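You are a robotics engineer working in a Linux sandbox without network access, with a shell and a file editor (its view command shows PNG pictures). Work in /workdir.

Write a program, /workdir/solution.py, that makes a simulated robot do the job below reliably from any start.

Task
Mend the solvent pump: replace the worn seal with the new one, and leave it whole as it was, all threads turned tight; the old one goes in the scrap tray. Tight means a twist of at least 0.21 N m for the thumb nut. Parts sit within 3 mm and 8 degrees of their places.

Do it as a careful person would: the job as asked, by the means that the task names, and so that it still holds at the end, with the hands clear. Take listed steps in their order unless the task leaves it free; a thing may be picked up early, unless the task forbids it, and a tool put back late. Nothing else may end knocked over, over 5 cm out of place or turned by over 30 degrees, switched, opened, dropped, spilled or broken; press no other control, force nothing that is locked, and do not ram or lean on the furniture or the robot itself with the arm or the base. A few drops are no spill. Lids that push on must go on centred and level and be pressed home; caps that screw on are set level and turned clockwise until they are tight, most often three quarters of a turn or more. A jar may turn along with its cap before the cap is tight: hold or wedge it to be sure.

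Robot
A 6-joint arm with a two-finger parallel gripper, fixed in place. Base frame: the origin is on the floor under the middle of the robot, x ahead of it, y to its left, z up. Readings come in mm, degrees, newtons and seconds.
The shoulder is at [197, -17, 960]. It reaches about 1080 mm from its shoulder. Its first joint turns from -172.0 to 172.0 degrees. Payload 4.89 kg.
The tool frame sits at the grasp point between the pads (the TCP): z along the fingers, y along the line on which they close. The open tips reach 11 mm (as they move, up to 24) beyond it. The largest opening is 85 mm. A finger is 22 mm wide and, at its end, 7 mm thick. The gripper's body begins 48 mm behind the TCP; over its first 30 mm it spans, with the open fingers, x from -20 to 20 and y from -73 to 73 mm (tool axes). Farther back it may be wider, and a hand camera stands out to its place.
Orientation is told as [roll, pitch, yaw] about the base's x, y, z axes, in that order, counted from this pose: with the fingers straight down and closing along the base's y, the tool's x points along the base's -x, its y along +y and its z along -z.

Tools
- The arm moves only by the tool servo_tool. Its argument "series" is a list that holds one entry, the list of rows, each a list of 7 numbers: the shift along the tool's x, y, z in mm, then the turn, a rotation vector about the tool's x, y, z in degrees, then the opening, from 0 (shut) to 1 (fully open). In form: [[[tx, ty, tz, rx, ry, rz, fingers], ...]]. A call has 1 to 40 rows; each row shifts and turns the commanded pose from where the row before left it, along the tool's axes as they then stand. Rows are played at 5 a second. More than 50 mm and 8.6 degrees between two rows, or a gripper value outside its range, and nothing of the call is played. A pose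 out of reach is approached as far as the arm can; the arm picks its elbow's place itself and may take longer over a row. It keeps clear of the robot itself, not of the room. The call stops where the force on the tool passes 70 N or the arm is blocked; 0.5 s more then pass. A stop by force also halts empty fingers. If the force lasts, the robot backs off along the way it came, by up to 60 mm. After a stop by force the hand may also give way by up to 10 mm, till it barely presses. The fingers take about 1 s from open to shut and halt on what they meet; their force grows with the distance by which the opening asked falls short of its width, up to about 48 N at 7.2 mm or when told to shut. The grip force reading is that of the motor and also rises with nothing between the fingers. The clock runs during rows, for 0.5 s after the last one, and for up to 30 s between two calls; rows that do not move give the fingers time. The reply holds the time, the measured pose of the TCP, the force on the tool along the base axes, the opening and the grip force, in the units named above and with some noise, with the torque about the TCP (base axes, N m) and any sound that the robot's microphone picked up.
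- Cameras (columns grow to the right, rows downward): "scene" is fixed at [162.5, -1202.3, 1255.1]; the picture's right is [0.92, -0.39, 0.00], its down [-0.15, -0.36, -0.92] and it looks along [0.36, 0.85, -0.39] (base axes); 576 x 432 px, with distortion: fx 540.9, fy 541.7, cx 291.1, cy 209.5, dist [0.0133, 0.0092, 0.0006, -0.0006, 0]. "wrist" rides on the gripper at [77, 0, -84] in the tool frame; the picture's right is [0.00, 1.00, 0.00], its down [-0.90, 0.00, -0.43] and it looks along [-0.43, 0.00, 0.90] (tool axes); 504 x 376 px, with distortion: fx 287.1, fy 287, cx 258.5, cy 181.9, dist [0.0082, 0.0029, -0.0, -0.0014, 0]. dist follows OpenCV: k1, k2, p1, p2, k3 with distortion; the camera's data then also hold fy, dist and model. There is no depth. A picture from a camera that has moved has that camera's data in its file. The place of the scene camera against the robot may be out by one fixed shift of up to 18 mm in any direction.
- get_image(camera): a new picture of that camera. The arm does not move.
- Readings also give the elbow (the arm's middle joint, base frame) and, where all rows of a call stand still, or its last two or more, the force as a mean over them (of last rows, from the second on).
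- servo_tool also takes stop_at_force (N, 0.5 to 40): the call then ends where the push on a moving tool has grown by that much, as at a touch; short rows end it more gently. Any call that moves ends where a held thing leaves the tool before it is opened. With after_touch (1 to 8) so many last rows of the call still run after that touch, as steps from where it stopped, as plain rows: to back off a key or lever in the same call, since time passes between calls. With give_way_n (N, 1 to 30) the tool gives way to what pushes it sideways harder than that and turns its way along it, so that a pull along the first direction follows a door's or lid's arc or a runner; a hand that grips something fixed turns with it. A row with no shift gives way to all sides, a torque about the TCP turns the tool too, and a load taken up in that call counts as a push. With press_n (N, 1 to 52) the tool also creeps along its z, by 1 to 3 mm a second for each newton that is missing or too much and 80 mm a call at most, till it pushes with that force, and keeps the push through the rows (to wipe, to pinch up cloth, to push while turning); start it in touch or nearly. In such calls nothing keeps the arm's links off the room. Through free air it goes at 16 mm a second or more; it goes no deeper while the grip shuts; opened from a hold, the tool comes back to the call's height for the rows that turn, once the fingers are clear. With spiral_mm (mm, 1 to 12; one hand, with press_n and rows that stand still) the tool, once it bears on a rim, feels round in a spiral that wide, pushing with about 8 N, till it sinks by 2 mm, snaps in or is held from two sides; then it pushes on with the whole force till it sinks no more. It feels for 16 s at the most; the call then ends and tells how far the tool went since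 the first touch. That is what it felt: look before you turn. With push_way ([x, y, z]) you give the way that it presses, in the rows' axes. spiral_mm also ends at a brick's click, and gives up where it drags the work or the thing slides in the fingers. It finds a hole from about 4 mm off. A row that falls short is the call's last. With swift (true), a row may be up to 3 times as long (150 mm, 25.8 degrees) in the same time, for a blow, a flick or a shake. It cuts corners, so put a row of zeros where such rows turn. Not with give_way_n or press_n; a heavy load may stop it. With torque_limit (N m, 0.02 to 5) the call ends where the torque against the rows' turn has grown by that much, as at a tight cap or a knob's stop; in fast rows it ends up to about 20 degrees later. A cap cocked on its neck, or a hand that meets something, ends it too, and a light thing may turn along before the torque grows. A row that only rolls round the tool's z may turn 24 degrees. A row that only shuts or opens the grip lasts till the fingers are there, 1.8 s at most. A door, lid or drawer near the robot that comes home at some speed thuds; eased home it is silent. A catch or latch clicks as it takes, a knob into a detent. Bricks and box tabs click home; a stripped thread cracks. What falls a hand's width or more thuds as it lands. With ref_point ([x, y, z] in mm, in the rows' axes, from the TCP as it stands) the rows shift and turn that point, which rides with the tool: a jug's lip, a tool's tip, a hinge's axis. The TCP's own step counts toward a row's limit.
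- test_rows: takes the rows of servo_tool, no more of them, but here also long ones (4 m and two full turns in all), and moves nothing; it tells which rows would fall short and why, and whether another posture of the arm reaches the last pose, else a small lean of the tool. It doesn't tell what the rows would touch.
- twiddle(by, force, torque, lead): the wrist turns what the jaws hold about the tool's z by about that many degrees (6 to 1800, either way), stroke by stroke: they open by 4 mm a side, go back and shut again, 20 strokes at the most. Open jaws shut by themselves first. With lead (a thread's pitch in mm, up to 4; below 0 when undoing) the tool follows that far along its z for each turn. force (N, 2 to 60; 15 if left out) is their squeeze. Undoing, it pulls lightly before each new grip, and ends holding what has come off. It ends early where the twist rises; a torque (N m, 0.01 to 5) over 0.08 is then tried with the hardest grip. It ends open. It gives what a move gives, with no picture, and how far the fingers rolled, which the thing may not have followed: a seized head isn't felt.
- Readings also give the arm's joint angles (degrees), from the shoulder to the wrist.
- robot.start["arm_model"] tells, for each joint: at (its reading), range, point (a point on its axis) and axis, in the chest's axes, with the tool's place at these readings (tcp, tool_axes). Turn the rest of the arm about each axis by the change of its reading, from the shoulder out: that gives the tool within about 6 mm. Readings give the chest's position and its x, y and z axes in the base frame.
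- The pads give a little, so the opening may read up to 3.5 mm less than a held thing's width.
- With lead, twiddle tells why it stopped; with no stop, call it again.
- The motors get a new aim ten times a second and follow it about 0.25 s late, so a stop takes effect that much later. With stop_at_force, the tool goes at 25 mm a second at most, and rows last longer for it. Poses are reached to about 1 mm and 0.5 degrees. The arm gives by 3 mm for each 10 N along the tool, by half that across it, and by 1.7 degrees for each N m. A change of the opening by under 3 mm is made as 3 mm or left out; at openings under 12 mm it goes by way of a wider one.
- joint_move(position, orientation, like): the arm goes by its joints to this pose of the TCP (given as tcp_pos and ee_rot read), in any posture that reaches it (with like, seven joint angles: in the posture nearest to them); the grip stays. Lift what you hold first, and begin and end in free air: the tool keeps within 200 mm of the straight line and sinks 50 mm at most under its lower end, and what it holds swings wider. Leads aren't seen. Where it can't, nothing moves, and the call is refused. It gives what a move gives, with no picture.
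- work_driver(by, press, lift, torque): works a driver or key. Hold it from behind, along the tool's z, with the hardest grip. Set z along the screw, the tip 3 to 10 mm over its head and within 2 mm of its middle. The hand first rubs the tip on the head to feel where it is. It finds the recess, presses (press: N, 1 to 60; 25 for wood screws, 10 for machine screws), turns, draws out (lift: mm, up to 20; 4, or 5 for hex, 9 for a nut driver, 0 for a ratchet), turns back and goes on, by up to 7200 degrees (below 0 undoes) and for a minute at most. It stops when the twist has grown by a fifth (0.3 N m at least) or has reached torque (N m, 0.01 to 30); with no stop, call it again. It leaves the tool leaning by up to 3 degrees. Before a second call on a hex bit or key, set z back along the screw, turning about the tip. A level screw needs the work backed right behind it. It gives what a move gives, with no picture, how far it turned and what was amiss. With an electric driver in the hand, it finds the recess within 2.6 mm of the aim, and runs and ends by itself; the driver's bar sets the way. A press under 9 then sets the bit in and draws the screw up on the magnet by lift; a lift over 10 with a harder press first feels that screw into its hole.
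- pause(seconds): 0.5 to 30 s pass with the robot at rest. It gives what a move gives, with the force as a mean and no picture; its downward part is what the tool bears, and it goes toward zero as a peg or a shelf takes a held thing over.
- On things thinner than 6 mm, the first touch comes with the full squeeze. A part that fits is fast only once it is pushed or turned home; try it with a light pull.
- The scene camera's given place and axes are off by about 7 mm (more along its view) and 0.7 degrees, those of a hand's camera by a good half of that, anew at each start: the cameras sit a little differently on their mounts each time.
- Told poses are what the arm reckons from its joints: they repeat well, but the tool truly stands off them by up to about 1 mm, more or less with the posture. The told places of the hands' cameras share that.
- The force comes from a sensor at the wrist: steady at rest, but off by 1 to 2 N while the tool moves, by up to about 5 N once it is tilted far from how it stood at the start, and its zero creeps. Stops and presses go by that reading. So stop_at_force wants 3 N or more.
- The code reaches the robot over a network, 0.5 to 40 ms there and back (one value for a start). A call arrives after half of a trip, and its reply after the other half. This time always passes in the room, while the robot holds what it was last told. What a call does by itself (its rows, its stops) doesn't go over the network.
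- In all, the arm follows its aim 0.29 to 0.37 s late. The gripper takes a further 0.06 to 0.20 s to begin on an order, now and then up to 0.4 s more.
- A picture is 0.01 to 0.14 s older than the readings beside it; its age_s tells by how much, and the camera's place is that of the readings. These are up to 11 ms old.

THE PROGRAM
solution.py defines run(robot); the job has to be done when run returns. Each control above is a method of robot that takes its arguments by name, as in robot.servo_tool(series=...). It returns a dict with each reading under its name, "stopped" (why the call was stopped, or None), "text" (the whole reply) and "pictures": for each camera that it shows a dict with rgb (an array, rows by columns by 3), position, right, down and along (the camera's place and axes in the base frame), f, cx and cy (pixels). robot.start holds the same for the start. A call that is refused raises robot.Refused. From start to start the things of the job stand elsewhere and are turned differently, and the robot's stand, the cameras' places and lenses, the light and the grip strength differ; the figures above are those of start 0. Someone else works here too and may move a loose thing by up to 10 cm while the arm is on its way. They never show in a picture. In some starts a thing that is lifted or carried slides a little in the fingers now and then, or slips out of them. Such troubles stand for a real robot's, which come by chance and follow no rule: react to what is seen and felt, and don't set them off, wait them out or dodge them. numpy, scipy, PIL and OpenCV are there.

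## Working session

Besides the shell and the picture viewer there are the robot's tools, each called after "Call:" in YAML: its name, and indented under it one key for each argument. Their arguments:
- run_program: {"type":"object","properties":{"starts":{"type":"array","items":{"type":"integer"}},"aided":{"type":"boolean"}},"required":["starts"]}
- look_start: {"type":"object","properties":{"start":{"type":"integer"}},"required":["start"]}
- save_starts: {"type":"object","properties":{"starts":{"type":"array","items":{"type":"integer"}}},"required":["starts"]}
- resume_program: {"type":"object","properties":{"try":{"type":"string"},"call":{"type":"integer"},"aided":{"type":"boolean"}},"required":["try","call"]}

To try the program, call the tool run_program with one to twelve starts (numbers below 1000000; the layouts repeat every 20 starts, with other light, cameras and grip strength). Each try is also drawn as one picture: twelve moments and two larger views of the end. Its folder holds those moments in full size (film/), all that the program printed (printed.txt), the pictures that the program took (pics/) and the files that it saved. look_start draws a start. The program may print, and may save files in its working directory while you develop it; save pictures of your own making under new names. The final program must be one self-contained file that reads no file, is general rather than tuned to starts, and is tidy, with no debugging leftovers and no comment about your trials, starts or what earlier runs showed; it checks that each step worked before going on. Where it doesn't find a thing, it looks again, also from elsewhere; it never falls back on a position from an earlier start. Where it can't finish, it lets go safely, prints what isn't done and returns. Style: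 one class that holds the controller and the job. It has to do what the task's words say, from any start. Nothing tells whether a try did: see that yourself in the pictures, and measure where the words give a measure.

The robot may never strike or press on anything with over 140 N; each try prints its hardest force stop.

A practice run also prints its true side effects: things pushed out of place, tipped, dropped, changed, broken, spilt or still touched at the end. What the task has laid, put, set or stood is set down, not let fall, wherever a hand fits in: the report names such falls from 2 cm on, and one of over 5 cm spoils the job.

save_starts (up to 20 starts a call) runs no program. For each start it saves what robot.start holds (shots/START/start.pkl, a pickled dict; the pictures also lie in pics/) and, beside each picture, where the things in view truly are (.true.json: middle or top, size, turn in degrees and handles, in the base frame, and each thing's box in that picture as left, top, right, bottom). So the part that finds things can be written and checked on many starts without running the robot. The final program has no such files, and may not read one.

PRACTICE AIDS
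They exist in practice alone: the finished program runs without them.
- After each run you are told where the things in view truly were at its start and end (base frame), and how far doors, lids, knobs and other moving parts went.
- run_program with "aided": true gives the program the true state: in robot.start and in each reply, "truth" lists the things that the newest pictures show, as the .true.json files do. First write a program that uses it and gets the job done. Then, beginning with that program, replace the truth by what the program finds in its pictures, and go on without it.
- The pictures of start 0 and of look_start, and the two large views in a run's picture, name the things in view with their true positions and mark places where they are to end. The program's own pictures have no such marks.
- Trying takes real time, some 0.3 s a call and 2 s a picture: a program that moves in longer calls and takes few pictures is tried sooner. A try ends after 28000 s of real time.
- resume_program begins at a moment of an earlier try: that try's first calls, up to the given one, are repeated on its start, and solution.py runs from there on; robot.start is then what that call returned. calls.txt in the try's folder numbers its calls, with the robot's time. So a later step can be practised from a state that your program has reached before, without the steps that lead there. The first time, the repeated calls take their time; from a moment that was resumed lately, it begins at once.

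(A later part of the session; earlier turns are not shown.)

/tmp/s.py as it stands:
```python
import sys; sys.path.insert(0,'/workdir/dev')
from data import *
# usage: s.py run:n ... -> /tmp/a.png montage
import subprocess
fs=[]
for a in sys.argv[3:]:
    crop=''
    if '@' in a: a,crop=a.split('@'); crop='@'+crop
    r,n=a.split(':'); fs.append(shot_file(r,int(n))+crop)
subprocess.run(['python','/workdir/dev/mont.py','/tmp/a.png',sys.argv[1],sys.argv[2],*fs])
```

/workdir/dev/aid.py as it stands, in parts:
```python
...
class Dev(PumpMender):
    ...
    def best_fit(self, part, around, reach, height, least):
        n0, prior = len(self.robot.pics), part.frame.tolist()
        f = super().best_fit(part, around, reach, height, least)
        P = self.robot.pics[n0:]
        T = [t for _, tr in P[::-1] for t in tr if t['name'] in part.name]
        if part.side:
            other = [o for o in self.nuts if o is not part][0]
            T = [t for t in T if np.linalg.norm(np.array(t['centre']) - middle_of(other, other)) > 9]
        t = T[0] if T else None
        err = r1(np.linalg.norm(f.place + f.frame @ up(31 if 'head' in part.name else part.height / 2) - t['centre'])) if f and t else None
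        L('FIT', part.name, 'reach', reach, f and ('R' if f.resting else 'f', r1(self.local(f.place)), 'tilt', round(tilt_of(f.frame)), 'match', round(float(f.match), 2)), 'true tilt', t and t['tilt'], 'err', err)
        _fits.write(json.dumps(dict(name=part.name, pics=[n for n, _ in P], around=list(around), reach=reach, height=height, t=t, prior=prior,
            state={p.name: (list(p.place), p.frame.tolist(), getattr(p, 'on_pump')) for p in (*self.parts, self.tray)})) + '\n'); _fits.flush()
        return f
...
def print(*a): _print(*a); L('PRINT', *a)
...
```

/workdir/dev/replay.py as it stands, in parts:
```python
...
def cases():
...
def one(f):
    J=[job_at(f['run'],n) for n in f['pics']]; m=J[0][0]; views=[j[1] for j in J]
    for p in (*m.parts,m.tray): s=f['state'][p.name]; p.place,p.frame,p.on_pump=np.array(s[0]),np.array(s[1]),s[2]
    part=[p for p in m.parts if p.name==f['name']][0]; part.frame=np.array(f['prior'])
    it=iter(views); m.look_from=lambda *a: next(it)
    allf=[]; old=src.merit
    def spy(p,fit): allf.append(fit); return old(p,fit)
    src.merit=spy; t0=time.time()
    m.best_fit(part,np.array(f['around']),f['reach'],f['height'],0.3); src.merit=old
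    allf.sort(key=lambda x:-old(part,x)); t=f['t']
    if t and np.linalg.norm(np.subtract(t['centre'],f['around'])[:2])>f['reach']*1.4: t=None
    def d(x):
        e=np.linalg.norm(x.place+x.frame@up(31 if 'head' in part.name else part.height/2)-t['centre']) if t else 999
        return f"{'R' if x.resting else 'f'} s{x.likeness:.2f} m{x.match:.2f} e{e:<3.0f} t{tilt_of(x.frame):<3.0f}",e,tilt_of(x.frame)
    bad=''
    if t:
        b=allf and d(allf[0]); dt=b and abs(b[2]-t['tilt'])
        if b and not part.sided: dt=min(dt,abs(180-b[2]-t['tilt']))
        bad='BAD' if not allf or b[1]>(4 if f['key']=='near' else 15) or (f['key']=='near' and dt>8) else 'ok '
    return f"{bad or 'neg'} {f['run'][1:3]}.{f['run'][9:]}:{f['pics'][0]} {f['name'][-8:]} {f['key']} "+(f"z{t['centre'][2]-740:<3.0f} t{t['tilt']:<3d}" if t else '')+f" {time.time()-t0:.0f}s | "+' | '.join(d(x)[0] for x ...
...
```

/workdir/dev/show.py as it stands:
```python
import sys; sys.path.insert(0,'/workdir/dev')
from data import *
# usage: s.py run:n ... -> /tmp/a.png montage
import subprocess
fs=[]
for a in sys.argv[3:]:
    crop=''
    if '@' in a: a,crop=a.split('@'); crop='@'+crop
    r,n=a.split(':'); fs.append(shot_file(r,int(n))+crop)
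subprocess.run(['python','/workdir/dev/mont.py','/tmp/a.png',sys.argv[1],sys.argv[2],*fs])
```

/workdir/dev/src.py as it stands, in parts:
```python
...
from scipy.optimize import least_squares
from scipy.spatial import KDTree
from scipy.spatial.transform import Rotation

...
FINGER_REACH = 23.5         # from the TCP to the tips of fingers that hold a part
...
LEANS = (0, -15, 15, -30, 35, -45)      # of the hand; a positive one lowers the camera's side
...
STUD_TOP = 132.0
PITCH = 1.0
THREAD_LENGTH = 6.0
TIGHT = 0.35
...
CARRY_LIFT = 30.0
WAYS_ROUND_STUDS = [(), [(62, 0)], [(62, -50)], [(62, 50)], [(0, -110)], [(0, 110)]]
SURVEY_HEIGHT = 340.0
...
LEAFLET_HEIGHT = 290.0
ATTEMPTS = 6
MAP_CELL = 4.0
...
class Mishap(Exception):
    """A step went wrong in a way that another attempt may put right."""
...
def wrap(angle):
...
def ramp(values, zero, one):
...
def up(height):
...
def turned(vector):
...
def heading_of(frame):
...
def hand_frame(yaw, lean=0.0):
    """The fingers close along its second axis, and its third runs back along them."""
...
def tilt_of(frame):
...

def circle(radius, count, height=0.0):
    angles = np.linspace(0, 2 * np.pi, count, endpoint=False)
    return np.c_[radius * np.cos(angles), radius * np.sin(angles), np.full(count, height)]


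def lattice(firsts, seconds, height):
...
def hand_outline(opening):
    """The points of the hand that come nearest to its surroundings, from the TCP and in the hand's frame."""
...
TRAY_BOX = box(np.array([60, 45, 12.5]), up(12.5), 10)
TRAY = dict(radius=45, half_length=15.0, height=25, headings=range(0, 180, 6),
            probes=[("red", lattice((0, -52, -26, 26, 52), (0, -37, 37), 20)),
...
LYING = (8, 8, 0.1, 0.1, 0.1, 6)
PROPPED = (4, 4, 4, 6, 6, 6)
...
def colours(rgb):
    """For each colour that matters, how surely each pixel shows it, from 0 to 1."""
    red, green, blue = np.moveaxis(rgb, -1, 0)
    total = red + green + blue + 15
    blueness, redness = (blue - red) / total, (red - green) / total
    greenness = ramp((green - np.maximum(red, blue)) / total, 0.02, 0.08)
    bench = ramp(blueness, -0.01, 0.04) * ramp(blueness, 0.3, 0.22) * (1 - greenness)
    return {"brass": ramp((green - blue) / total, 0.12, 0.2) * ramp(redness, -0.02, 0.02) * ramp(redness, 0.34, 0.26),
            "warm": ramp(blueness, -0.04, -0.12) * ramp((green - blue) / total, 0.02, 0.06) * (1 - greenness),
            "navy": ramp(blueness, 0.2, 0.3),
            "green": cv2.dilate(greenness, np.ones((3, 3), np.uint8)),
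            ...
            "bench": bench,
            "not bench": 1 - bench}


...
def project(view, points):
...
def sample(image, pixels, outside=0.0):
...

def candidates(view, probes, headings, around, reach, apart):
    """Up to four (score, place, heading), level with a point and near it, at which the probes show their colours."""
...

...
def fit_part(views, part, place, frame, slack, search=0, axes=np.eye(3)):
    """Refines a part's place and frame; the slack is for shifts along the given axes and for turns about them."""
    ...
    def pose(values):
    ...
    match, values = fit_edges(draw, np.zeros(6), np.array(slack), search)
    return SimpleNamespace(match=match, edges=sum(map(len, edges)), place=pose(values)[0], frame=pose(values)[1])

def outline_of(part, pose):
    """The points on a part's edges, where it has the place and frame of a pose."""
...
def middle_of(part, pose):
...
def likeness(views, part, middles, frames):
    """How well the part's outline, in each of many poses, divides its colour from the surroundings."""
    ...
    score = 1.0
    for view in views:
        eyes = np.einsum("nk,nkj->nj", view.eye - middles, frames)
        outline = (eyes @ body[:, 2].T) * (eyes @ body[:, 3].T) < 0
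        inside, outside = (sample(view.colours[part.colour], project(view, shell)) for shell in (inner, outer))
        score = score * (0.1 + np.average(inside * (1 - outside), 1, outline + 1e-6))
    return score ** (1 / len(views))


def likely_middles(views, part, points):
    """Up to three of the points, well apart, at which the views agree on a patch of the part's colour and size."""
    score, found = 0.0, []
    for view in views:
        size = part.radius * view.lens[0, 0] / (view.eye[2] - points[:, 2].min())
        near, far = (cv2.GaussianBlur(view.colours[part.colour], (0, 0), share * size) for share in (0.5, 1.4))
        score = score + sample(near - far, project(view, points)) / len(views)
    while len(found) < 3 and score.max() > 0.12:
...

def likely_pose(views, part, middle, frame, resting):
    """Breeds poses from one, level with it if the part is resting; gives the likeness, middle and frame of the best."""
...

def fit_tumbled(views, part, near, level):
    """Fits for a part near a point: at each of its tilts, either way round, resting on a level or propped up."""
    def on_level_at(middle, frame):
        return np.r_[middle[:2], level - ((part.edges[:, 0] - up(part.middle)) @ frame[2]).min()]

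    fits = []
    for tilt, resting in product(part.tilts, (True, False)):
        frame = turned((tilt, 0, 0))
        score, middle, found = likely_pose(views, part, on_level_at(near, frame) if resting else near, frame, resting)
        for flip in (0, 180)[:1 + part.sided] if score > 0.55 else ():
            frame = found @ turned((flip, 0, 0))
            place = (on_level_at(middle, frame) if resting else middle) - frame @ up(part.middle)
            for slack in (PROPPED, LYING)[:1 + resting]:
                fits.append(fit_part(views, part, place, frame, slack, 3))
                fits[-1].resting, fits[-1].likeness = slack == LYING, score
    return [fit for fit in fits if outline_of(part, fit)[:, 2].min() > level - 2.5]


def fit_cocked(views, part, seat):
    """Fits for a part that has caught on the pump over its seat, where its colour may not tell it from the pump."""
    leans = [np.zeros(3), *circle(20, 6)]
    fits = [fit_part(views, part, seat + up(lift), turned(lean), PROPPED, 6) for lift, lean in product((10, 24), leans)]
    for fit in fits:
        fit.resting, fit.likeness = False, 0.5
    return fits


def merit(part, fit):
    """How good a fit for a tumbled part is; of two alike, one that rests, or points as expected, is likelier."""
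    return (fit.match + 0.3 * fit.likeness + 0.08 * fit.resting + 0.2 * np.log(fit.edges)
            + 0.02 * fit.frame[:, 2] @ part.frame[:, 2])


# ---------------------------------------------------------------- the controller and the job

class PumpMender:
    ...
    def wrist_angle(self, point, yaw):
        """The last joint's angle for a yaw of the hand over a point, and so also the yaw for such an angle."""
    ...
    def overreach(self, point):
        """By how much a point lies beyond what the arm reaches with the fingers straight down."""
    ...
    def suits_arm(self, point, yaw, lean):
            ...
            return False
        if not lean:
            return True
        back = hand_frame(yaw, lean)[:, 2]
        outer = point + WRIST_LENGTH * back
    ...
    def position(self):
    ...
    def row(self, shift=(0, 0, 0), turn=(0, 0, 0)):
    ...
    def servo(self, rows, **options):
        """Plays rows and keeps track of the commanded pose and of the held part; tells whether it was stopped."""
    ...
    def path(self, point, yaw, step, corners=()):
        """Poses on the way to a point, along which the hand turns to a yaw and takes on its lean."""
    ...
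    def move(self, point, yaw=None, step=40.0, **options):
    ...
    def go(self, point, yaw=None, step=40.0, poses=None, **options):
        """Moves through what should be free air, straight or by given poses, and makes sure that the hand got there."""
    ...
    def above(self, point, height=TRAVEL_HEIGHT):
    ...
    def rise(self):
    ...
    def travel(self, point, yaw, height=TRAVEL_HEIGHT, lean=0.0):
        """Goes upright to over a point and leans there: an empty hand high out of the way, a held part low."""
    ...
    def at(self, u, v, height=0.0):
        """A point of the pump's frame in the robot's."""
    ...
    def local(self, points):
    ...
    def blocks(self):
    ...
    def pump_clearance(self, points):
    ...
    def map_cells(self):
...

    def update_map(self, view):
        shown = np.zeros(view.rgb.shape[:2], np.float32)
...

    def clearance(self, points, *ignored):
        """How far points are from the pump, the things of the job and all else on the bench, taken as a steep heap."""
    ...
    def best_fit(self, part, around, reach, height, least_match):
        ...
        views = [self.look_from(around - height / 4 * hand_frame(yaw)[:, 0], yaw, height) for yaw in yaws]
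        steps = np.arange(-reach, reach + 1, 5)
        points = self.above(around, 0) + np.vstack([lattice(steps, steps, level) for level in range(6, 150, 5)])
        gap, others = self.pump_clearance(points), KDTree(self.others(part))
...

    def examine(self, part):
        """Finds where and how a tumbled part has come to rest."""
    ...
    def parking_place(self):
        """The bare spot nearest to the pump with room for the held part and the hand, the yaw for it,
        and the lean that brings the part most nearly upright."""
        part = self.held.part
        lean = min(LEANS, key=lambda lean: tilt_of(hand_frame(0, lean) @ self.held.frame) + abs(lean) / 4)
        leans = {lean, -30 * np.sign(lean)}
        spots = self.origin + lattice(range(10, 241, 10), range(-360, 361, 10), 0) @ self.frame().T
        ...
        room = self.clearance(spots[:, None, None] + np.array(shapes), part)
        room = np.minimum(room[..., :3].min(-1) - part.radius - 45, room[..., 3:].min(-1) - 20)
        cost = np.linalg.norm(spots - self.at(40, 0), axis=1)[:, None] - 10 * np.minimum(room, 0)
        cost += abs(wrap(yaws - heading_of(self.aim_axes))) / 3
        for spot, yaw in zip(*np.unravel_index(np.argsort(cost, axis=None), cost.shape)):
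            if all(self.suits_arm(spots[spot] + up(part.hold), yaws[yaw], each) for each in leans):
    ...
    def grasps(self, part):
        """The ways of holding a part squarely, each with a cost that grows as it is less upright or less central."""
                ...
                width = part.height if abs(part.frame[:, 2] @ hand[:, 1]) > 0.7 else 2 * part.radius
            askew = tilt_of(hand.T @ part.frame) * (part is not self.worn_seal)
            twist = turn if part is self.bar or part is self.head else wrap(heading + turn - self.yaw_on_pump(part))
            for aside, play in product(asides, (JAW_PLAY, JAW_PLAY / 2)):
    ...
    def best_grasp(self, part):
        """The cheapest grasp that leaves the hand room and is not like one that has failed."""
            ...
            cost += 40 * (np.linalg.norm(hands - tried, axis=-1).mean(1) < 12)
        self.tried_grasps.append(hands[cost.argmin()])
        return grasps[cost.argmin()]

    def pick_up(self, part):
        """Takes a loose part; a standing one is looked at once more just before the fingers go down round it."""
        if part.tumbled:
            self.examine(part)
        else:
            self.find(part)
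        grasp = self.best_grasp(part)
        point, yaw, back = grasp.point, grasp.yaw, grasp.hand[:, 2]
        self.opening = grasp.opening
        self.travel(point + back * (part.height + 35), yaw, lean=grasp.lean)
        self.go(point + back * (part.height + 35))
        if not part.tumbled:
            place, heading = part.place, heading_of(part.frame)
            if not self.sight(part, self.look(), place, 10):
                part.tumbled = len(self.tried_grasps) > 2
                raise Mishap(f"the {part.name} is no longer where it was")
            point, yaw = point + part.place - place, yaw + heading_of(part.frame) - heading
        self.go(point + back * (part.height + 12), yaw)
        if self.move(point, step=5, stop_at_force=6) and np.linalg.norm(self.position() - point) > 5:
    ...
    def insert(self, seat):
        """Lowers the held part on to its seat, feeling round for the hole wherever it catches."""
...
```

View /tmp/a.png

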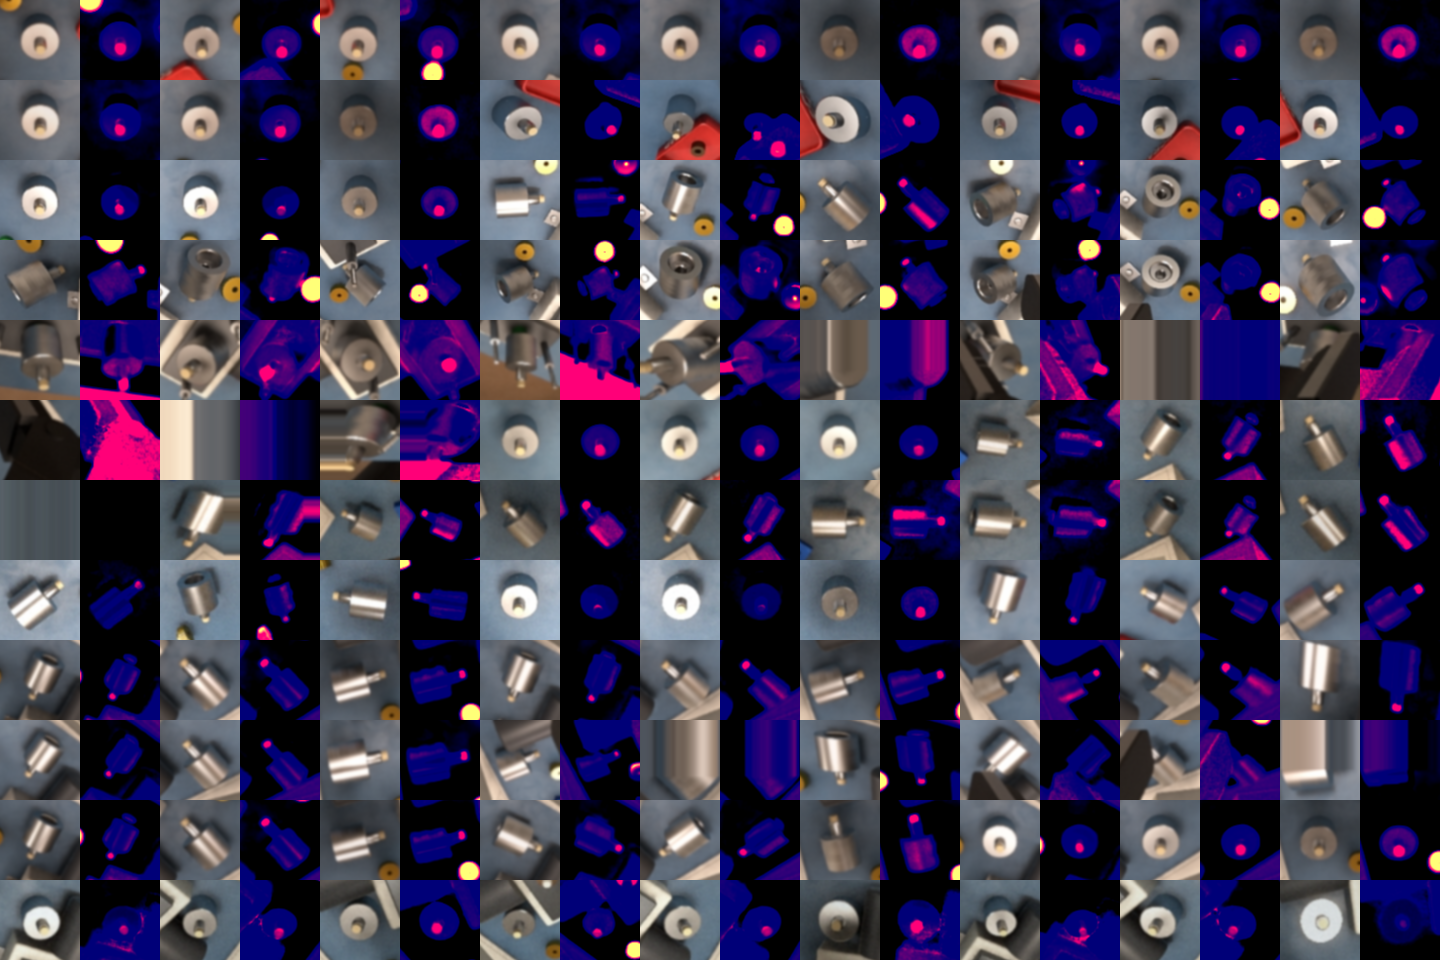

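```bash
cd /workdir; python3 - <<'E'
s=open('dev/src.py').read()
def rep(a,b,n=1):
    global s
    assert s.count(a)==n,(a,s.count(a))
    s=s.replace(a,b)
rep('''            "navy": ramp''','''            "tan": ramp(blueness, 0.02, -0.2),
            "navy": ramp''')
a=s.index('def likely_middles'); b=s.index('def likely_pose')
s=s[:a]+'''def likely_spots(views, colour, radius, points, apart):
    """Up to three of the points, well apart, at which the views agree on a patch of this colour and size."""
    score, found = 0.0, []
    for view in views:
        size = radius * view.lens[0, 0] / (view.eye[2] - points[:, 2].min())
        near, far = (cv2.GaussianBlur(view.colours[colour], (0, 0), share * size) for share in (0.5, 1.4))
        score = score + sample(near - far, project(view, points)) / len(views)
    while len(found) < 3 and score.max() > 0.08:
        found.append(points[score.argmax()])
        score[np.linalg.norm(points - found[-1], axis=1) < apart] = 0.0
    return found


'''+s[b:]
a=s.index('def fit_tumbled'); b=s.index('# ---------------------------------------------------------------- the controller')
s=s[:a]+'''def fit_tumbled(views, part, near, level):
    """Fits for a part near a point: at each of its tilts, either way round, resting on a level or propped up."""
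    def on_level_at(middle, frame):
        return np.r_[middle[:2], level - ((part.edges[:, 0] - up(part.middle)) @ frame[2]).min()]

    fits = []
    for tilt, resting in product(part.tilts, (True, False)):
        frame = turned((tilt, 0, 0))
        score, middle, found = likely_pose(views, part, on_level_at(near, frame) if resting else near, frame, resting)
        for flip in (0, 180)[:1 + part.sided] if score > 0.55 else ():
            frame = found @ turned((flip, 0, 0))
            place = (on_level_at(middle, frame) if resting else middle) - frame @ up(part.middle)
            fits += [fit_part(views, part, place, frame, slack, 3) for slack in (PROPPED, LYING)[:1 + resting]]
    return fits


def fit_by_tip(views, head, tip):
    """Fits for the head with the tip of its spigot at a point: about upright, and lying as its outline suggests."""
    lying = turned(circle(90, 36))
    score = likeness(views, head, tip - lying @ up(SPIGOT_TIP - head.middle), lying)
    frames = [np.eye(3), *turned(circle(20, 6)), *lying[np.argsort(-score)[:2]]]
    return [fit_part(views, head, tip - frame @ up(SPIGOT_TIP), frame, PROPPED, 3) for frame in frames]


def merit(views, part, fit):
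    """How good a fit for a tumbled part is; of two alike, one that rests, or points as expected, is likelier."""
    return (fit.match + 0.3 * likeness(views, part, middle_of(part, fit)[None], fit.frame[None])[0]
            + 0.08 * (fit.slack == LYING) + 0.2 * np.log(fit.edges) + 0.02 * fit.frame[:, 2] @ part.frame[:, 2])


'''+s[b:]
rep('''    return SimpleNamespace(match=match, edges=sum(map(len, edges)), place=pose(values)[0], frame=pose(values)[1])''',
'''    place, frame = pose(values)
    return SimpleNamespace(place=place, frame=frame, match=match, edges=sum(map(len, edges)), slack=slack)''')
rep('''PITCH = 1.0
''','''SPIGOT_TIP = 59.0           # over the underside of the head
PITCH = 1.0
''')
rep('''def candidates(view''','''def silhouettes(view, bodies):
    """An image that is 1 wherever the hull round one of the sets of points shows, and 0 elsewhere."""
    image = np.zeros(view.rgb.shape[:2], np.float32)
    for points in bodies:
        cv2.fillConvexPoly(image, cv2.convexHull(project(view, points).astype(np.int32)), 1)
    return image


def candidates(view''')
a=s.index('    def update_map'); b=s.index('    def clearance')
s=s[:a]+'''    def block_corners(self, margin):
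        return [[self.at(u + along * (half_u + margin), v + across * (half_v + margin), height)
                 for along, across, height in product((-1, 1), (-1, 1), (0, top))]
                for u, v, half_u, half_v, top in self.blocks()]

    def update_map(self, view):
        shown = np.zeros(view.rgb.shape[:2], np.float32)
        shown[2:int(view.lens[1, 2] + 0.07 * view.lens[1, 1]), 2:-2] = 1    # the fingers hide what lies lower down
        cells = self.map_cells()
        pixels = project(view, cells)
        seen = sample(shown - silhouettes(view, self.block_corners(4)), pixels) > 0.9
        self.bare[seen] = sample(cv2.medianBlur(view.colours["bench"], 5), pixels)[seen] > 0.4

    def discount_known(self, view, part):
        """Dims a part's colours in a view wherever another known thing accounts for them."""
        others = [thing for thing in (*self.parts, self.tray) if thing is not part]
        for colour in {part.colour, "tan"}:
            bodies = [outline_of(thing, thing) for thing in others if part is self.head or thing.colour == colour]
            bodies += self.block_corners(0) if colour == "not bench" else []
            view.colours[colour] = view.colours[colour] * (1 - 0.7 * silhouettes(view, bodies))

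'''+s[b:]
rep('''TRAY = dict(radius=45, half_length=15.0, height=25, headings''','''TRAY = dict(radius=45, half_length=15.0, height=25, colour="red", headings''')
a=s.index('        steps = np.arange(-reach, reach + 1, 5)\n'); b=s.index('    def examine')
s=s[:a]+'''        for view in views:
            self.discount_known(view, part)
        steps = np.arange(-reach, reach + 1, 4)
        points = self.above(around, 0) + np.vstack([lattice(steps, steps, level) for level in range(6, 155, 4)])
        gap = np.minimum(self.pump_clearance(points), self.local(points)[:, 2])
        middles = likely_spots(views, part.colour, part.radius, points[(gap > 3) & (gap < 35)],
                               2 * part.radius + part.half_length)
        fits = [fit for middle in middles for fit in fit_tumbled(views, part, middle, self.origin[2])]
        if part is self.head:
            tips = likely_spots(views, "tan", 5, points[(gap > 3) & (gap < 70)], 20)
            fits += [fit for tip in tips for fit in fit_by_tip(views, part, tip)]
        fits = [fit for fit in fits if fit.match > least_match and self.local(outline_of(part, fit))[:, 2].min() > -3]
        return max(fits, key=lambda fit: merit(views, part, fit), default=None)

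'''+s[b:]
rep("from scipy.spatial import KDTree\n","")
open('dev/src.py','w').write(s)
s=open('dev/replay.py').read()
rep("def spy(p,fit): allf.append(fit); return old(p,fit)","def spy(v,p,fit): allf.append(fit); fit.likeness=likeness(v,p,middle_of(p,fit)[None],fit.frame[None])[0]; fit.resting=fit.slack==LYING; fit.merit=old(v,p,fit); return fit.merit")
rep("-old(part,x)","-x.merit")
open('dev/replay.py','w').write(s)
s=open('dev/aid.py').read()
rep("'R' if f.resting else","'R' if f.slack == LYING else")
open('dev/aid.py','w').write(s)
E
grep -n "others(" dev/src.py; time python3 dev/replay.py 019 021 -p head 2>&1 | cut -c1-120
```

```text
< truncated: earlier output is in /tmp/bash_jobs.1000/8c6d8d985851/stdout >
k  19.200:199 ump head near z31  t0   25s | R s0.73 m0.78 e0   t0   | R s0.73 m0.77 e0   t0  
ok  19.200:222 ump head wide z31  t0   20s | R s0.73 m0.95 e0   t0   | f s0.73 m0.95 e0   t0  
ok  19.202:119 ump head wide z31  t0   19s | R s0.52 m0.91 e0   t0   | f s0.62 m0.93 e1   t0  
ok  19.202:126 ump head near z31  t0   22s | R s0.82 m0.78 e0   t0   | R s0.82 m0.78 e0   t0  
ok  19.202:150 ump head wide z22  t90  18s | R s0.76 m0.76 e1   t90  | f s0.78 m0.78 e2   t91 
ok  19.202:157 ump head near z22  t90  18s | R s0.82 m0.68 e1   t90  | R s0.82 m0.67 e1   t90 
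ok  19.202:182 ump head wide z22  t127 19s | R s0.70 m0.76 e1   t127 | f s0.72 m0.77 e1   t127
ok  19.202:189 ump head near z22  t127 17s | R s0.77 m0.74 e1   t127 | f s0.83 m0.76 e1   t127
ok  19.202:200 ump head wide z22  t127 17s | R s0.71 m0.72 e1   t127 | f s0.79 m0.72 e1   t127
ok  19.202:218 ump head wide z22  t127 18s | f s0.76 m0.75 e2   t126 | R s0.69 m0.69 e1   t127
BAD 19.202:224 ump head wide z22  t127 15s | f s0.27 m0.33 e294 t94 
ok  19.202:230 ump head wide z22  t127 18s | R s0.64 m0.76 e1   t127 | f s0.64 m0.77 e2   t126
neg 19.202:248 ump head wide  17s | 
neg 19.203:181 ump head wide  17s | f s0.26 m0.33 e999 t91 
neg 19.203:187 ump head wide  13s | 
neg 19.203:193 ump head wide  15s | 
neg 19.203:199 ump head wide  17s | 
BAD 19.203:205 ump head wide z-718 t90  13s | 
neg 19.203:211 ump head wide  18s | 
BAD 19.205:422 ump head wide z102 t23  17s | 
BAD 19.205:434 ump head wide z102 t23  13s | 
BAD 19.205:440 ump head wide z102 t23  15s | 
BAD 19.205:446 ump head wide z102 t23  17s | 
BAD 19.205:452 ump head wide z102 t23  16s | 
ok  19.207:119 ump head wide z31  t0   20s | R s0.79 m0.89 e1   t0   | f s0.77 m0.92 e1   t0  
ok  19.207:126 ump head near z31  t0   21s | R s0.80 m0.77 e1   t0   | R s0.80 m0.77 e1   t0  
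ok  19.207:252 ump head near z31  t0   17s | R s0.80 m0.76 e1   t0   | R s0.80 m0.75 e1   t0  
ok  19.209:182 ump head wide z22  t90  22s | R s0.65 m0.73 e2   t90  | R s0.65 m0.72 e2   t90 
ok  19.209:189 ump head near z22  t90  25s | f s0.65 m0.45 e1   t87  | f s0.52 m0.47 e1   t89 
ok  19.209:198 ump head wide z22  t90  13s | f s0.36 m0.42 e1   t90  | f s0.34 m0.33 e1   t91 
ok  19.209:204 ump head wide z22  t90  18s | R s0.58 m0.61 e1   t90  | f s0.73 m0.60 e1   t89 
neg 19.209:220 ump head wide  19s | 
ok  19.209:226 ump head wide z22  t90  18s | R s0.52 m0.64 e2   t90  | f s0.56 m0.65 e1   t89 
neg 19.209:242 ump head wide  21s | 
ok  19.212:391 ump head wide z22  t90  21s | R s0.71 m0.76 e1   t90  | R s0.71 m0.75 e1   t90 
ok  19.212:398 ump head near z22  t90  25s | R s0.69 m0.67 e1   t90  | R s0.69 m0.67 e1   t90 
ok  19.212:429 ump head wide z31  t0   16s | R s0.72 m0.89 e1   t0   | f s0.72 m0.89 e1   t0  
ok  19.212:436 ump head near z31  t0   22s | R s0.81 m0.75 e1   t0   | R s0.81 m0.75 e1   t0  
neg 19.212:459 ump head wide  14s | 
neg 19.212:465 ump head wide  13s | 
neg 19.212:471 ump head wide  15s | 
neg 19.212:477 ump head wide  20s | f s0.48 m0.30 e999 t90 
neg 19.212:483 ump head wide  13s | 
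neg 19.212:489 ump head wide  18s | 
ok  21.300:114 ump head wide z22  t90  18s | R s0.75 m0.72 e2   t90  | f s0.76 m0.72 e2   t89 
ok  21.300:121 ump head near z22  t90  14s | R s0.87 m0.61 e2   t90  | R s0.87 m0.61 e2   t90 
ok  21.300:219 ump head wide z22  t90  14s | R s0.66 m0.57 e2   t90  | f s0.72 m0.59 e1   t88 
ok  21.300:226 ump head near z22  t90  24s | f s0.81 m0.58 e1   t89  | R s0.80 m0.42 e1   t90 
ok  21.300:248 ump head wide z21  t90  19s | R s0.63 m0.58 e2   t90  | f s0.70 m0.63 e2   t89 
ok  21.300:254 ump head wide z21  t90  19s | R s0.66 m0.58 e2   t90  | f s0.65 m0.60 e1   t89 
ok  21.300:260 ump head wide z21  t90  18s | R s0.76 m0.59 e2   t90  | f s0.75 m0.66 e2   t89 
ok  21.300:266 ump head wide z21  t90  18s | R s0.60 m0.55 e1   t90  | f s0.59 m0.56 e1   t88 
BAD 21.300:272 ump head wide z21  t90  16s | f s0.47 m0.32 e26  t88  | f s0.36 m0.36 e12  t93 
neg 21.300:278 ump head wide  14s | 
ok  21.300:425
Still running in the background as job /tmp/bash_jobs.1000/8c6d8d985851 (pid 8028).
```

```bash
cd /workdir; tail -20 /tmp/bash_jobs.1000/8c6d8d985851/stdout; python3 - <<'E'
import json
for l in open('runs/019_start205/fits.jsonl'):
    f=json.loads(l)
    if f['name']=='pump head': print(f['pics'],[round(x) for x in f['around']],f['reach'],f['t'] and (f['t']['centre'],f['t']['tilt']))
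E
```

```text
BAD 21.300:272 ump head wide z21  t90  16s | f s0.47 m0.32 e26  t88  | f s0.36 m0.36 e12  t93 
neg 21.300:278 ump head wide  14s | 
ok  21.300:425 ump head near z21  t90  20s | R s0.77 m0.55 e2   t90  | f s0.77 m0.58 e1   t89 
ok  21.300:450 ump head wide z21  t90  17s | R s0.73 m0.57 e2   t90  | f s0.71 m0.66 e2   t88 
ok  21.300:485 ump head wide z22  t90  18s | R s0.67 m0.65 e2   t90  | f s0.73 m0.61 e2   t93 
ok  21.300:492 ump head near z22  t90  18s | R s0.86 m0.58 e1   t90  | f s0.87 m0.64 e1   t89 
ok  21.300:522 ump head wide z31  t0   18s | R s0.78 m0.84 e1   t0   | f s0.75 m0.87 e2   t0  
ok  21.300:529 ump head near z31  t0   15s | R s0.83 m0.71 e1   t0   | R s0.84 m0.71 e1   t0  
ok  21.302:179 ump head wide z31  t0   17s | R s0.62 m0.93 e0   t0   | f s0.62 m0.93 e1   t0  
ok  21.302:185 ump head wide z31  t0   17s | R s0.67 m0.74 e0   t0   | f s0.58 m0.78 e1   t1  
ok  21.302:191 ump head wide z31  t0   15s | f s0.57 m0.44 e10  t34  | f s0.56 m0.36 e15  t143
BAD 21.302:197 ump head wide z31  t0   15s | 
BAD 21.302:203 ump head wide z31  t0   15s | 
neg 21.302:209 ump head wide  13s | 
ok  21.305:114 ump head wide z31  t0   16s | R s0.69 m0.87 e1   t0   | f s0.59 m0.90 e1   t0  
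ok  21.305:121 ump head near z31  t0   19s | R s0.77 m0.70 e1   t0   | R s0.77 m0.70 e1   t0  
ok  21.310:184 ump head wide z31  t0   17s | R s0.69 m0.90 e1   t0   | f s0.72 m0.92 e1   t0  
ok  21.310:191 ump head near z31  t0   18s | R s0.73 m0.82 e1   t0   | R s0.69 m0.81 e1   t0  
ok  21.310:212 ump head wide z31  t0   15s | R s0.66 m0.88 e0   t0   | f s0.66 m0.87 e1   t0  
ok  21.310:219 ump head near z31  t0   17s | R s0.78 m0.65 e1   t0   | R s0.78 m0.65 e1   t0  
[422, 424, 426] [465, -351, 741] 220 ([455.0, -353.0, 842.0], 23)
[428, 430, 432] [466, -351, 741] 220 ([455.0, -353.0, 842.0], 23)
[434, 436, 438] [595, -190, 741] 220 ([455.0, -353.0, 842.0], 23)
[440, 442, 444] [576, -510, 741] 220 ([455.0, -353.0, 842.0], 23)
[446, 448, 450] [525, -91, 741] 220 ([455.0, -353.0, 842.0], 23)
[452, 454, 456] [506, -611, 741] 220 ([455.0, -353.0, 842.0], 23)
[463, 465, 467] [465, -351, 741] 220 ([455.0, -353.0, 842.0], 23)
[469, 471, 473] [466, -351, 741] 220 ([455.0, -353.0, 842.0], 23)
[475, 477, 479] [595, -190, 741] 220 ([455.0, -353.0, 842.0], 23)
[481, 483, 485] [576, -510, 741] 220 ([455.0, -353.0, 842.0], 23)
[487, 489, 491] [525, -91, 741] 220 ([455.0, -353.0, 842.0], 23)
[493, 495, 497] [506, -611, 741] 220 ([455.0, -353.0, 842.0], 23)
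[504, 506, 508] [465, -351, 741] 220 ([455.0, -353.0, 842.0], 23)
[510, 512, 514] [466, -351, 741] 220 ([455.0, -353.0, 842.0], 23)
[516, 518, 520] [595, -190, 741] 220 ([455.0, -353.0, 842.0], 23)
[522, 524, 526] [576, -510, 741] 220 ([455.0, -353.0, 842.0], 23)
[528, 530, 532] [525, -91, 741] 220 ([455.0, -353.0, 842.0], 23)
[534, 536, 538] [506, -611, 741] 220 ([455.0, -353.0, 842.0], 23)
[545, 547, 549] [465, -351, 741] 220 ([455.0, -353.0, 842.0], 23)
[551, 553, 555] [466, -351, 741] 220 ([455.0, -353.0, 842.0], 23)
[557, 559, 561] [595, -190, 741] 220 ([455.0, -353.0, 842.0], 23)
[563, 565, 567] [576, -510, 741] 220 ([455.0, -353.0, 842.0], 23)
[569, 571, 573] [525, -91, 741] 220 ([455.0, -353.0, 842.0], 23)
[575, 577, 579] [506, -611, 741] 220 ([455.0, -353.0, 842.0], 23)
[586, 588, 590] [465, -351, 741] 220 ([455.0, -353.0, 842.0], 23)
[592, 594, 596] [466, -351, 741] 220 ([455.0, -353.0, 842.0], 23)
[598, 600, 602] [595, -190, 741] 220 ([455.0, -353.0, 842.0], 23)
[604, 606, 608] [576, -510, 741] 220 ([455.0, -353.0, 842.0], 23)
[610, 612, 614] [525, -91, 741] 220 ([455.0, -353.0, 842.0], 23)
[617, 619, 621] [506, -611, 741] 220 ([455.0, -353.0, 842.0], 23)
```

```bash
cd /workdir; cat > /tmp/t21.py <<'E'
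import sys; sys.path.insert(0,'/workdir/dev')
run,pic=sys.argv[1],int(sys.argv[2])
sys.argv=['x',run]
from replay import *
lm,ft=src.likely_spots,src.fit_by_tip
cur={}
def lm2(v,c,rad,pts,ap):
    r=lm(v,c,rad,pts,ap); print('  spots',c,[(x-cur['t']).round().tolist() for x in r]); return r
def ft2(v,p,t):
    r=ft(v,p,t); print('   tip',(t-cur['t']).round(),[(round(float(f.match),2),round(tilt_of(f.frame))) for f in r]); return r
src.likely_spots,src.fit_by_tip=lm2,ft2
for f in cases():
    if f['pics'][0]==pic:
        cur['t']=np.array(f['t']['centre']); print(f['run'],f['pics'],f['t']); print(one(f))
E
python3 /tmp/t21.py 019_start205 422 | cut -c1-170; python3 dev/show.py 3 1 019_start205:422 019_start205:424 019_start205:426
```

```text
019_start205 [422, 424, 426] {'name': 'pump head', 'centre': [455.0, -353.0, 842.0], 'size': [44.0, 44.0, 62.0], 'yaw': -88.0, 'tilt': 23, 'foot_top_z': [803.0, 882.0]}
  spots not bench [[118.0, -182.0, -95.0], [-130.0, 126.0, -83.0], [-62.0, -166.0, -67.0]]
  spots tan [[114.0, -174.0, -87.0], [190.0, -202.0, -79.0], [170.0, -190.0, -87.0]]
   tip [ 114. -174.  -87.] [(0.13, 2), (0.13, 24), (0.15, 23), (0.12, 20), (0.12, 21), (0.14, 22), (0.13, 21), (0.28, 86), (0.27, 92)]
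   tip [ 190. -202.  -79.] [(0.17, 3), (0.15, 23), (0.16, 18), (0.14, 19), (0.23, 18), (0.14, 20), (0.12, 22), (0.16, 92), (0.18, 87)]
   tip [ 170. -190.  -87.] [(0.14, 2), (0.1, 18), (0.1, 19), (0.14, 20), (0.15, 19), (0.15, 19), (0.13, 18), (0.24, 92), (0.22, 91)]
BAD 19.205:422 ump head wide z102 t23  12s | 
```

View /tmp/a.png

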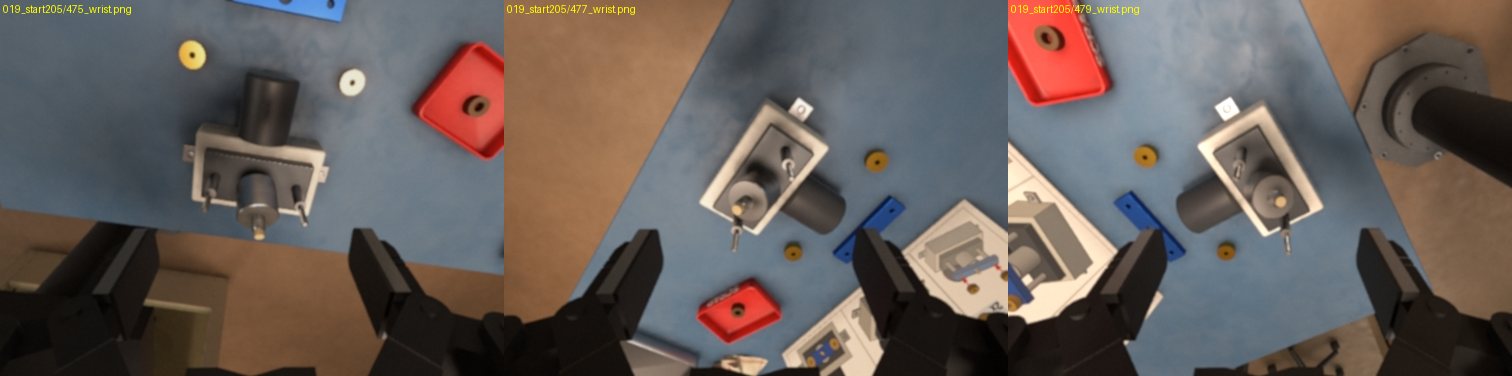

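```bash
cd /workdir; python3 - <<'E'
s=open('dev/src.py').read()
def rep(a,b,n=1):
    global s
    assert s.count(a)==n,(a,s.count(a))
    s=s.replace(a,b)
rep('''    score, found = 0.0, []
    for view in views:
        size = radius * view.lens[0, 0] / (view.eye[2] - points[:, 2].min())
        near, far = (cv2.GaussianBlur(view.colours[colour], (0, 0), share * size) for share in (0.5, 1.4))
        score = score + sample(near - far, project(view, points)) / len(views)
''','''    score, found = np.zeros(len(points)), []
    for view in views:
        sizes = 2 ** (np.round(2 * np.log2(radius * view.lens[0, 0] / (view.eye[2] - points[:, 2]).clip(80))) / 2)
        for size in np.unique(sizes):
            near, far = (cv2.GaussianBlur(view.colours[colour], (0, 0), share * size) for share in (0.5, 1.4))
            score[sizes == size] += sample(near - far, project(view, points[sizes == size])) / len(views)
''')
a=s.index('    def discount_known'); b=s.index('    def clearance')
s=s[:a]+'''    def discount_known(self, view, part):
        """Dims the colours in a view wherever a known thing other than this part accounts for them."""
        for colour, alike in (("warm", ("warm",)), ("tan", ("warm", "red")), ("not bench", ("warm", "red", "green", "navy"))):
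            bodies = [outline_of(thing, thing) for thing in (*self.parts, self.tray)
                      if thing is not part and thing.colour in alike]
            known = cv2.dilate(silhouettes(view, bodies), np.ones((5, 5)))
            view.colours[colour] *= 1 - 0.85 * known
        view.colours["not bench"] *= 1 - 0.7 * silhouettes(view, self.block_corners(0))

'''+s[b:]
open('dev/src.py','w').write(s)
E
python3 /tmp/t21.py 019_start205 422 | cut -c1-170; python3 /tmp/t21.py 021_start302 179 | cut -c1-170
```

```text
019_start205 [422, 424, 426] {'name': 'pump head', 'centre': [455.0, -353.0, 842.0], 'size': [44.0, 44.0, 62.0], 'yaw': -88.0, 'tilt': 23, 'foot_top_z': [803.0, 882.0]}
  spots not bench [[-130.0, 126.0, -87.0], [-130.0, 82.0, -91.0], [114.0, -178.0, -95.0]]
  spots tan [[114.0, -174.0, -91.0], [182.0, -198.0, -95.0], [-10.0, -6.0, 25.0]]
   tip [ 114. -174.  -91.] [(0.14, 3), (0.12, 19), (0.13, 21), (0.13, 19), (0.14, 19), (0.17, 21), (0.13, 21), (0.19, 90), (0.26, 91)]
   tip [ 182. -198.  -95.] [(0.17, 1), (0.1, 19), (0.12, 19), (0.13, 19), (0.16, 19), (0.17, 19), (0.12, 18), (0.22, 91), (0.16, 90)]
   tip [-10.  -6.  25.] [(0.37, 3), (0.34, 20), (0.22, 20), (0.22, 17), (0.32, 22), (0.35, 20), (0.77, 23), (0.29, 88), (0.31, 89)]
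ok  19.205:422 ump head wide z102 t23  11s | f s0.32 m0.77 e2   t23  | f s0.33 m0.37 e12  t3  
021_start302 [179, 181, 183] {'name': 'pump head', 'centre': [592.0, -396.0, 771.0], 'size': [44.0, 44.0, 62.0], 'yaw': -80.0, 'tilt': 0, 'foot_top_z': [740.0, 802.0]}
  spots not bench [[2.0, -4.0, -13.0], [42.0, 208.0, -17.0], [130.0, -164.0, -17.0]]
  spots tan [[118.0, -76.0, 7.0], [126.0, -124.0, 15.0], [78.0, -72.0, 71.0]]
   tip [118. -76.   7.] [(0.36, 2), (0.31, 20), (0.28, 18), (0.19, 22), (0.37, 19), (0.32, 17), (0.29, 20), (0.26, 96), (0.24, 92)]
   tip [ 126. -124.   15.] [(0.3, 2), (0.32, 22), (0.26, 20), (0.23, 20), (0.35, 21), (0.39, 18), (0.38, 22), (0.25, 91), (0.26, 94)]
   tip [ 78. -72.  71.] [(0.2, 2), (0.18, 21), (0.18, 21), (0.22, 18), (0.28, 19), (0.27, 19), (0.29, 20), (0.23, 89), (0.24, 90)]
ok  21.302:179 ump head wide z31  t0   16s | R s0.62 m0.95 e0   t0   | f s0.62 m0.93 e1   t0  
```

```bash
cd /workdir; python3 - <<'E'
s=open('dev/src.py').read()
def rep(a,b,n=1):
    global s
    assert s.count(a)==n,(a,s.count(a))
    s=s.replace(a,b)
rep('''"tan": ramp(blueness, 0.02, -0.2),''','''"tan": ramp(blueness, 0.02, -0.2) * ramp(redness, 0.24, 0.16),''')
rep('''def silhouettes(view, bodies):
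    """An image that is 1 wherever the hull round one of the sets of points shows, and 0 elsewhere."""''','''def silhouettes(view, bodies, margin):
    """An image that is 1 on the hull round each set of points and for a margin of pixels round it, and 0 elsewhere."""''')
rep('''.astype(np.int32)), 1)
    return image
''','''.round().astype(np.int32)), 1)
    return cv2.dilate(image, np.ones((2 * margin + 1, 2 * margin + 1)))
''')
a=s.index('    def block_corners'); b=s.index('    def update_map')
s=s[:a]+'''    def block_corners(self):
        return [np.array([self.at(*corner) for corner in product((u - half_u, u + half_u), (v - half_v, v + half_v), (0, top))])
                for u, v, half_u, half_v, top in self.blocks()]

'''+s[b:]
rep("silhouettes(view, self.block_corners(4))","silhouettes(view, self.block_corners(), 4)")
a=s.index('    def discount_known'); b=s.index('    def clearance')
s=s[:a]+'''    def discount_known(self, view, part):
        """Dims the colours in a view wherever a known thing other than this part accounts for them."""
        others = [thing for thing in (*self.parts, self.tray) if thing is not part]
        warm = [outline_of(thing, thing) for thing in others if thing.colour == "warm"]
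        everything = [outline_of(thing, thing) for thing in others] + self.block_corners()
        for colour, bodies, margin in (("warm", warm, 1), ("tan", warm, 1), ("not bench", everything, 0)):
            view.colours[colour] *= 1 - 0.75 * silhouettes(view, bodies, margin)

'''+s[b:]
rep('''def likely_spots(views, colour, radius, points, apart):
    """Up to three of the points, well apart,''','''def likely_spots(views, colour, radius, points, apart, count):
    """The best few of the points, well apart,''')
rep("while len(found) < 3 and score.max() > 0.08:","while len(found) < count and score.max() > 0.08:")
rep("2 * part.radius + part.half_length)\n        fits","2 * part.radius + part.half_length, 3)\n        fits")
rep("(gap < 70)], 20)","(gap < 70)], 20, 6)")
open('dev/src.py','w').write(s)
E
(time python3 dev/replay.py 021 020 019 018 017 -k wide) > /tmp/rw.txt 2>&1; grep -c ^ok /tmp/rw.txt
```

```text
Still running in the background as job /tmp/bash_jobs.1000/1c29e318b3a3 (pid 8239).
```

```bash
cd /workdir; python3 - <<'E'
s=open('dev/src.py').read()
def rep(a,b,n=1):
    global s
    assert s.count(a)==n,(a,s.count(a))
    s=s.replace(a,b)
rep("WAYS_ROUND_STUDS = [(), [(62, 0)], [(62, -50)], [(62, 50)], [(0, -110)], [(0, 110)]]","WAYS_ROUND_STUDS = [(), [(62, 0)], [(62, -50)], [(62, 50)]]")
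rep("ATTEMPTS = 6","ATTEMPTS = 8")
rep('''        if not lean:
            return True
''','''        if not lean:
            return self.overreach(point + up(50)) < 15
''')
rep('''def circle(radius''','''def righting_lean(frame):
    """The lean of the hand that brings a part with this frame in the hand most nearly upright."""
    return min(LEANS, key=lambda lean: tilt_of(hand_frame(0, lean) @ frame) + abs(lean) / 4)


def circle(radius''')
rep('''        lean = min(LEANS, key=lambda lean: tilt_of(hand_frame(0, lean) @ self.held.frame) + abs(lean) / 4)
        leans''','''        lean = righting_lean(self.held.frame)
        leans''')
rep('''        room = np.minimum(room[..., :3].min(-1) - part.radius - 45, room[..., 3:].min(-1) - 20)
        cost = np.linalg.norm(spots - self.at(40, 0), axis=1)[:, None] - 10 * np.minimum(room, 0)
        cost += abs(wrap(yaws - heading_of(self.aim_axes))) / 3
''','''        room = np.minimum(room[..., :3].min(-1) - part.radius - 45 - 25 * part.tumbled, room[..., 3:].min(-1) - 20)
        way = np.linalg.norm(spots[:, None] - [self.above(self.aim, 0), self.at(130, 0)], axis=-1).mean(1)
        cost = way[:, None] - 10 * np.minimum(room, 0) + abs(wrap(yaws - heading_of(self.aim_axes))) / 3
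''')
rep('''        """The bare spot nearest to the pump with room for the held part and the hand, the yaw for it,
        and the lean that brings the part most nearly upright."""''','''        """A bare spot near by, well in from the bench's edge, with room for the held part and the hand,
        and the hand's yaw and lean for it."""''')
rep('''            askew = tilt_of(hand.T @ part.frame) * (part is not self.worn_seal)
''','''            held = hand.T @ part.frame
            askew = 0.3 * tilt_of(held) + 0.7 * tilt_of(hand_frame(0, righting_lean(held)) @ held)
            askew *= part is not self.worn_seal
''')
rep('''        self.tried_grasps.append(hands[cost.argmin()])
        return grasps[cost.argmin()]
''','''        self.tried_grasps.append(hands[cost.argmin()])
        grasps[cost.argmin()].room = room[cost.argmin()]
        return grasps[cost.argmin()]

    def drag_out(self, part):
        """Draws a part that lies too near something into the open, under the tips of the shut fingers."""
        middle, top = middle_of(part, part), self.local(outline_of(part, part))[:, 2].max()
        ways = circle(1, 24)
        way = ways[self.clearance(middle + ways[:, None] * [[15], [30], [45]], part).sum(1).argmax()]
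        point = self.above(middle + 4 * way, top + FINGER_REACH)
        yaw = max((yaw for yaw in self.heading + np.arange(0, 360, 15) if abs(self.wrist_angle(point, yaw)) < 150),
                  key=lambda yaw: self.clearance(point + hand_outline(0) @ hand_frame(yaw).T, part).min())
        self.opening, part.tumbled = 0.0, True
        self.travel(point, yaw)
        self.go(point + up(60))
        self.move(point - up(8), step=4, stop_at_force=4)
        if self.position()[2] < point[2] + 5:
            self.servo([self.row()] * 3 + [self.row(3 * way @ self.aim_axes)] * 15, press_n=10)
        self.rise()
''')
rep('''        grasp = self.best_grasp(part)
        point, yaw, back''','''        grasp = self.best_grasp(part)
        if grasp.room < -1 and len(self.tried_grasps) % 3:
            self.drag_out(part)
            raise Mishap(f"the {part.name} lay too near something to be taken")
        point, yaw, back''')
rep("self.go(point + back * (part.height + 12), yaw)","self.go(point + back * (part.height + 12), yaw, stop_at_force=6)")
open('dev/src.py','w').write(s)
E
cat /tmp/t18.py | head -40; cat dev/lab2.py
```

```text
import sys,time; sys.path.insert(0,'/workdir/dev')
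from data import *; from src import *
run='020_start140'; Ms=meta(run); m=None
for n,M in Ms.items():
    if M['step'].startswith('survey'):
        j,v,_=job_at(run,n); m=m or j; m.update_map(v); last=v
m.tray.place,m.tray.frame=np.array([624,-678,740.]),hand_frame(-11); m.new_seal.place=np.array([492,-202,740.])
for p in m.parts[:5]: m.note_seated(p)
for p in m.parts[:5]:
    yaw=m.yaw_on_pump(p); m.aim=m.seat_of(p)+up(p.hold); m.aim_axes=hand_frame(yaw)@FINGERS_DOWN; m.now['joint angles'][-1]=m.wrist_angle(m.aim,yaw)
    m.held=SimpleNamespace(part=p,gap=2*p.radius,place=up(-p.hold),frame=np.eye(3)); p.on_pump=False
    t=time.time(); spot,y,_=m.parking_place(); t1=time.time()
    W=[m.low_path(spot,y,c) for c in WAYS_ROUND_STUDS]; c=[sum(m.local(q)[2]**2 for q,_ in w) for w in W]; k=np.argmin(c)
    print(p.name,m.local(spot).round(),f'{t1-t:.1f} {time.time()-t1:.1f}s',WAYS_ROUND_STUDS[k],[int(m.local(q)[2]-p.hold) for q,_ in W[k]],(np.array(c)/c[0]).round(2))
    p.place,p.frame=spot,hand_frame(y)

class Lab(Dev):
    """Lets parts go on purpose during carries (safe leans only), so that the real recovery gets practice."""
    rng = None; dropped = None
    def toss(self):
        part = self.held.part; rng = self.rng
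        for _ in range(200):
            p = self.at(rng.uniform(10, 110), rng.choice([-1, 1]) * rng.uniform(95, 190)); yaw = rng.uniform(-180, 180); lean = rng.choice([-45, -45, 35])
            if self.suits_arm(self.above(p, 150), yaw, lean) and KDTree(self.others(part)[:, :2]).query(p[:2])[0] > 45: break
        self.travel(p, yaw, lean=lean)
        self.go(self.above(p, 200 if part is self.bar else rng.uniform(165, 195)))
        if part is self.bar: self.servo(self.roll_rows(-np.sign(self.now['joint angles'][-1]) * rng.uniform(50, 90)))
        self.held = None; self.set_jaws(85)
        if part is self.bar: self.go(self.above(p, 200), yaw)
        part.on_pump, part.tumbled, part.place = False, True, self.above(self.position(), 0)
        L('TOSS', part.name, r1(self.local(p)), lean)
        raise Mishap('tossed on purpose')
    def take(self, part):
        if self.rng is None:
            self.rng = np.random.default_rng(int(abs(self.robot.start['pictures']['wrist']['rgb'].astype(int).sum()))); self.dropped = set()
        super().take(part)
        if part.name not in self.dropped and self.step.startswith(('put_on', 'scrap')):
            self.dropped.add(part.name); self.toss()
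Dev = Lab
```

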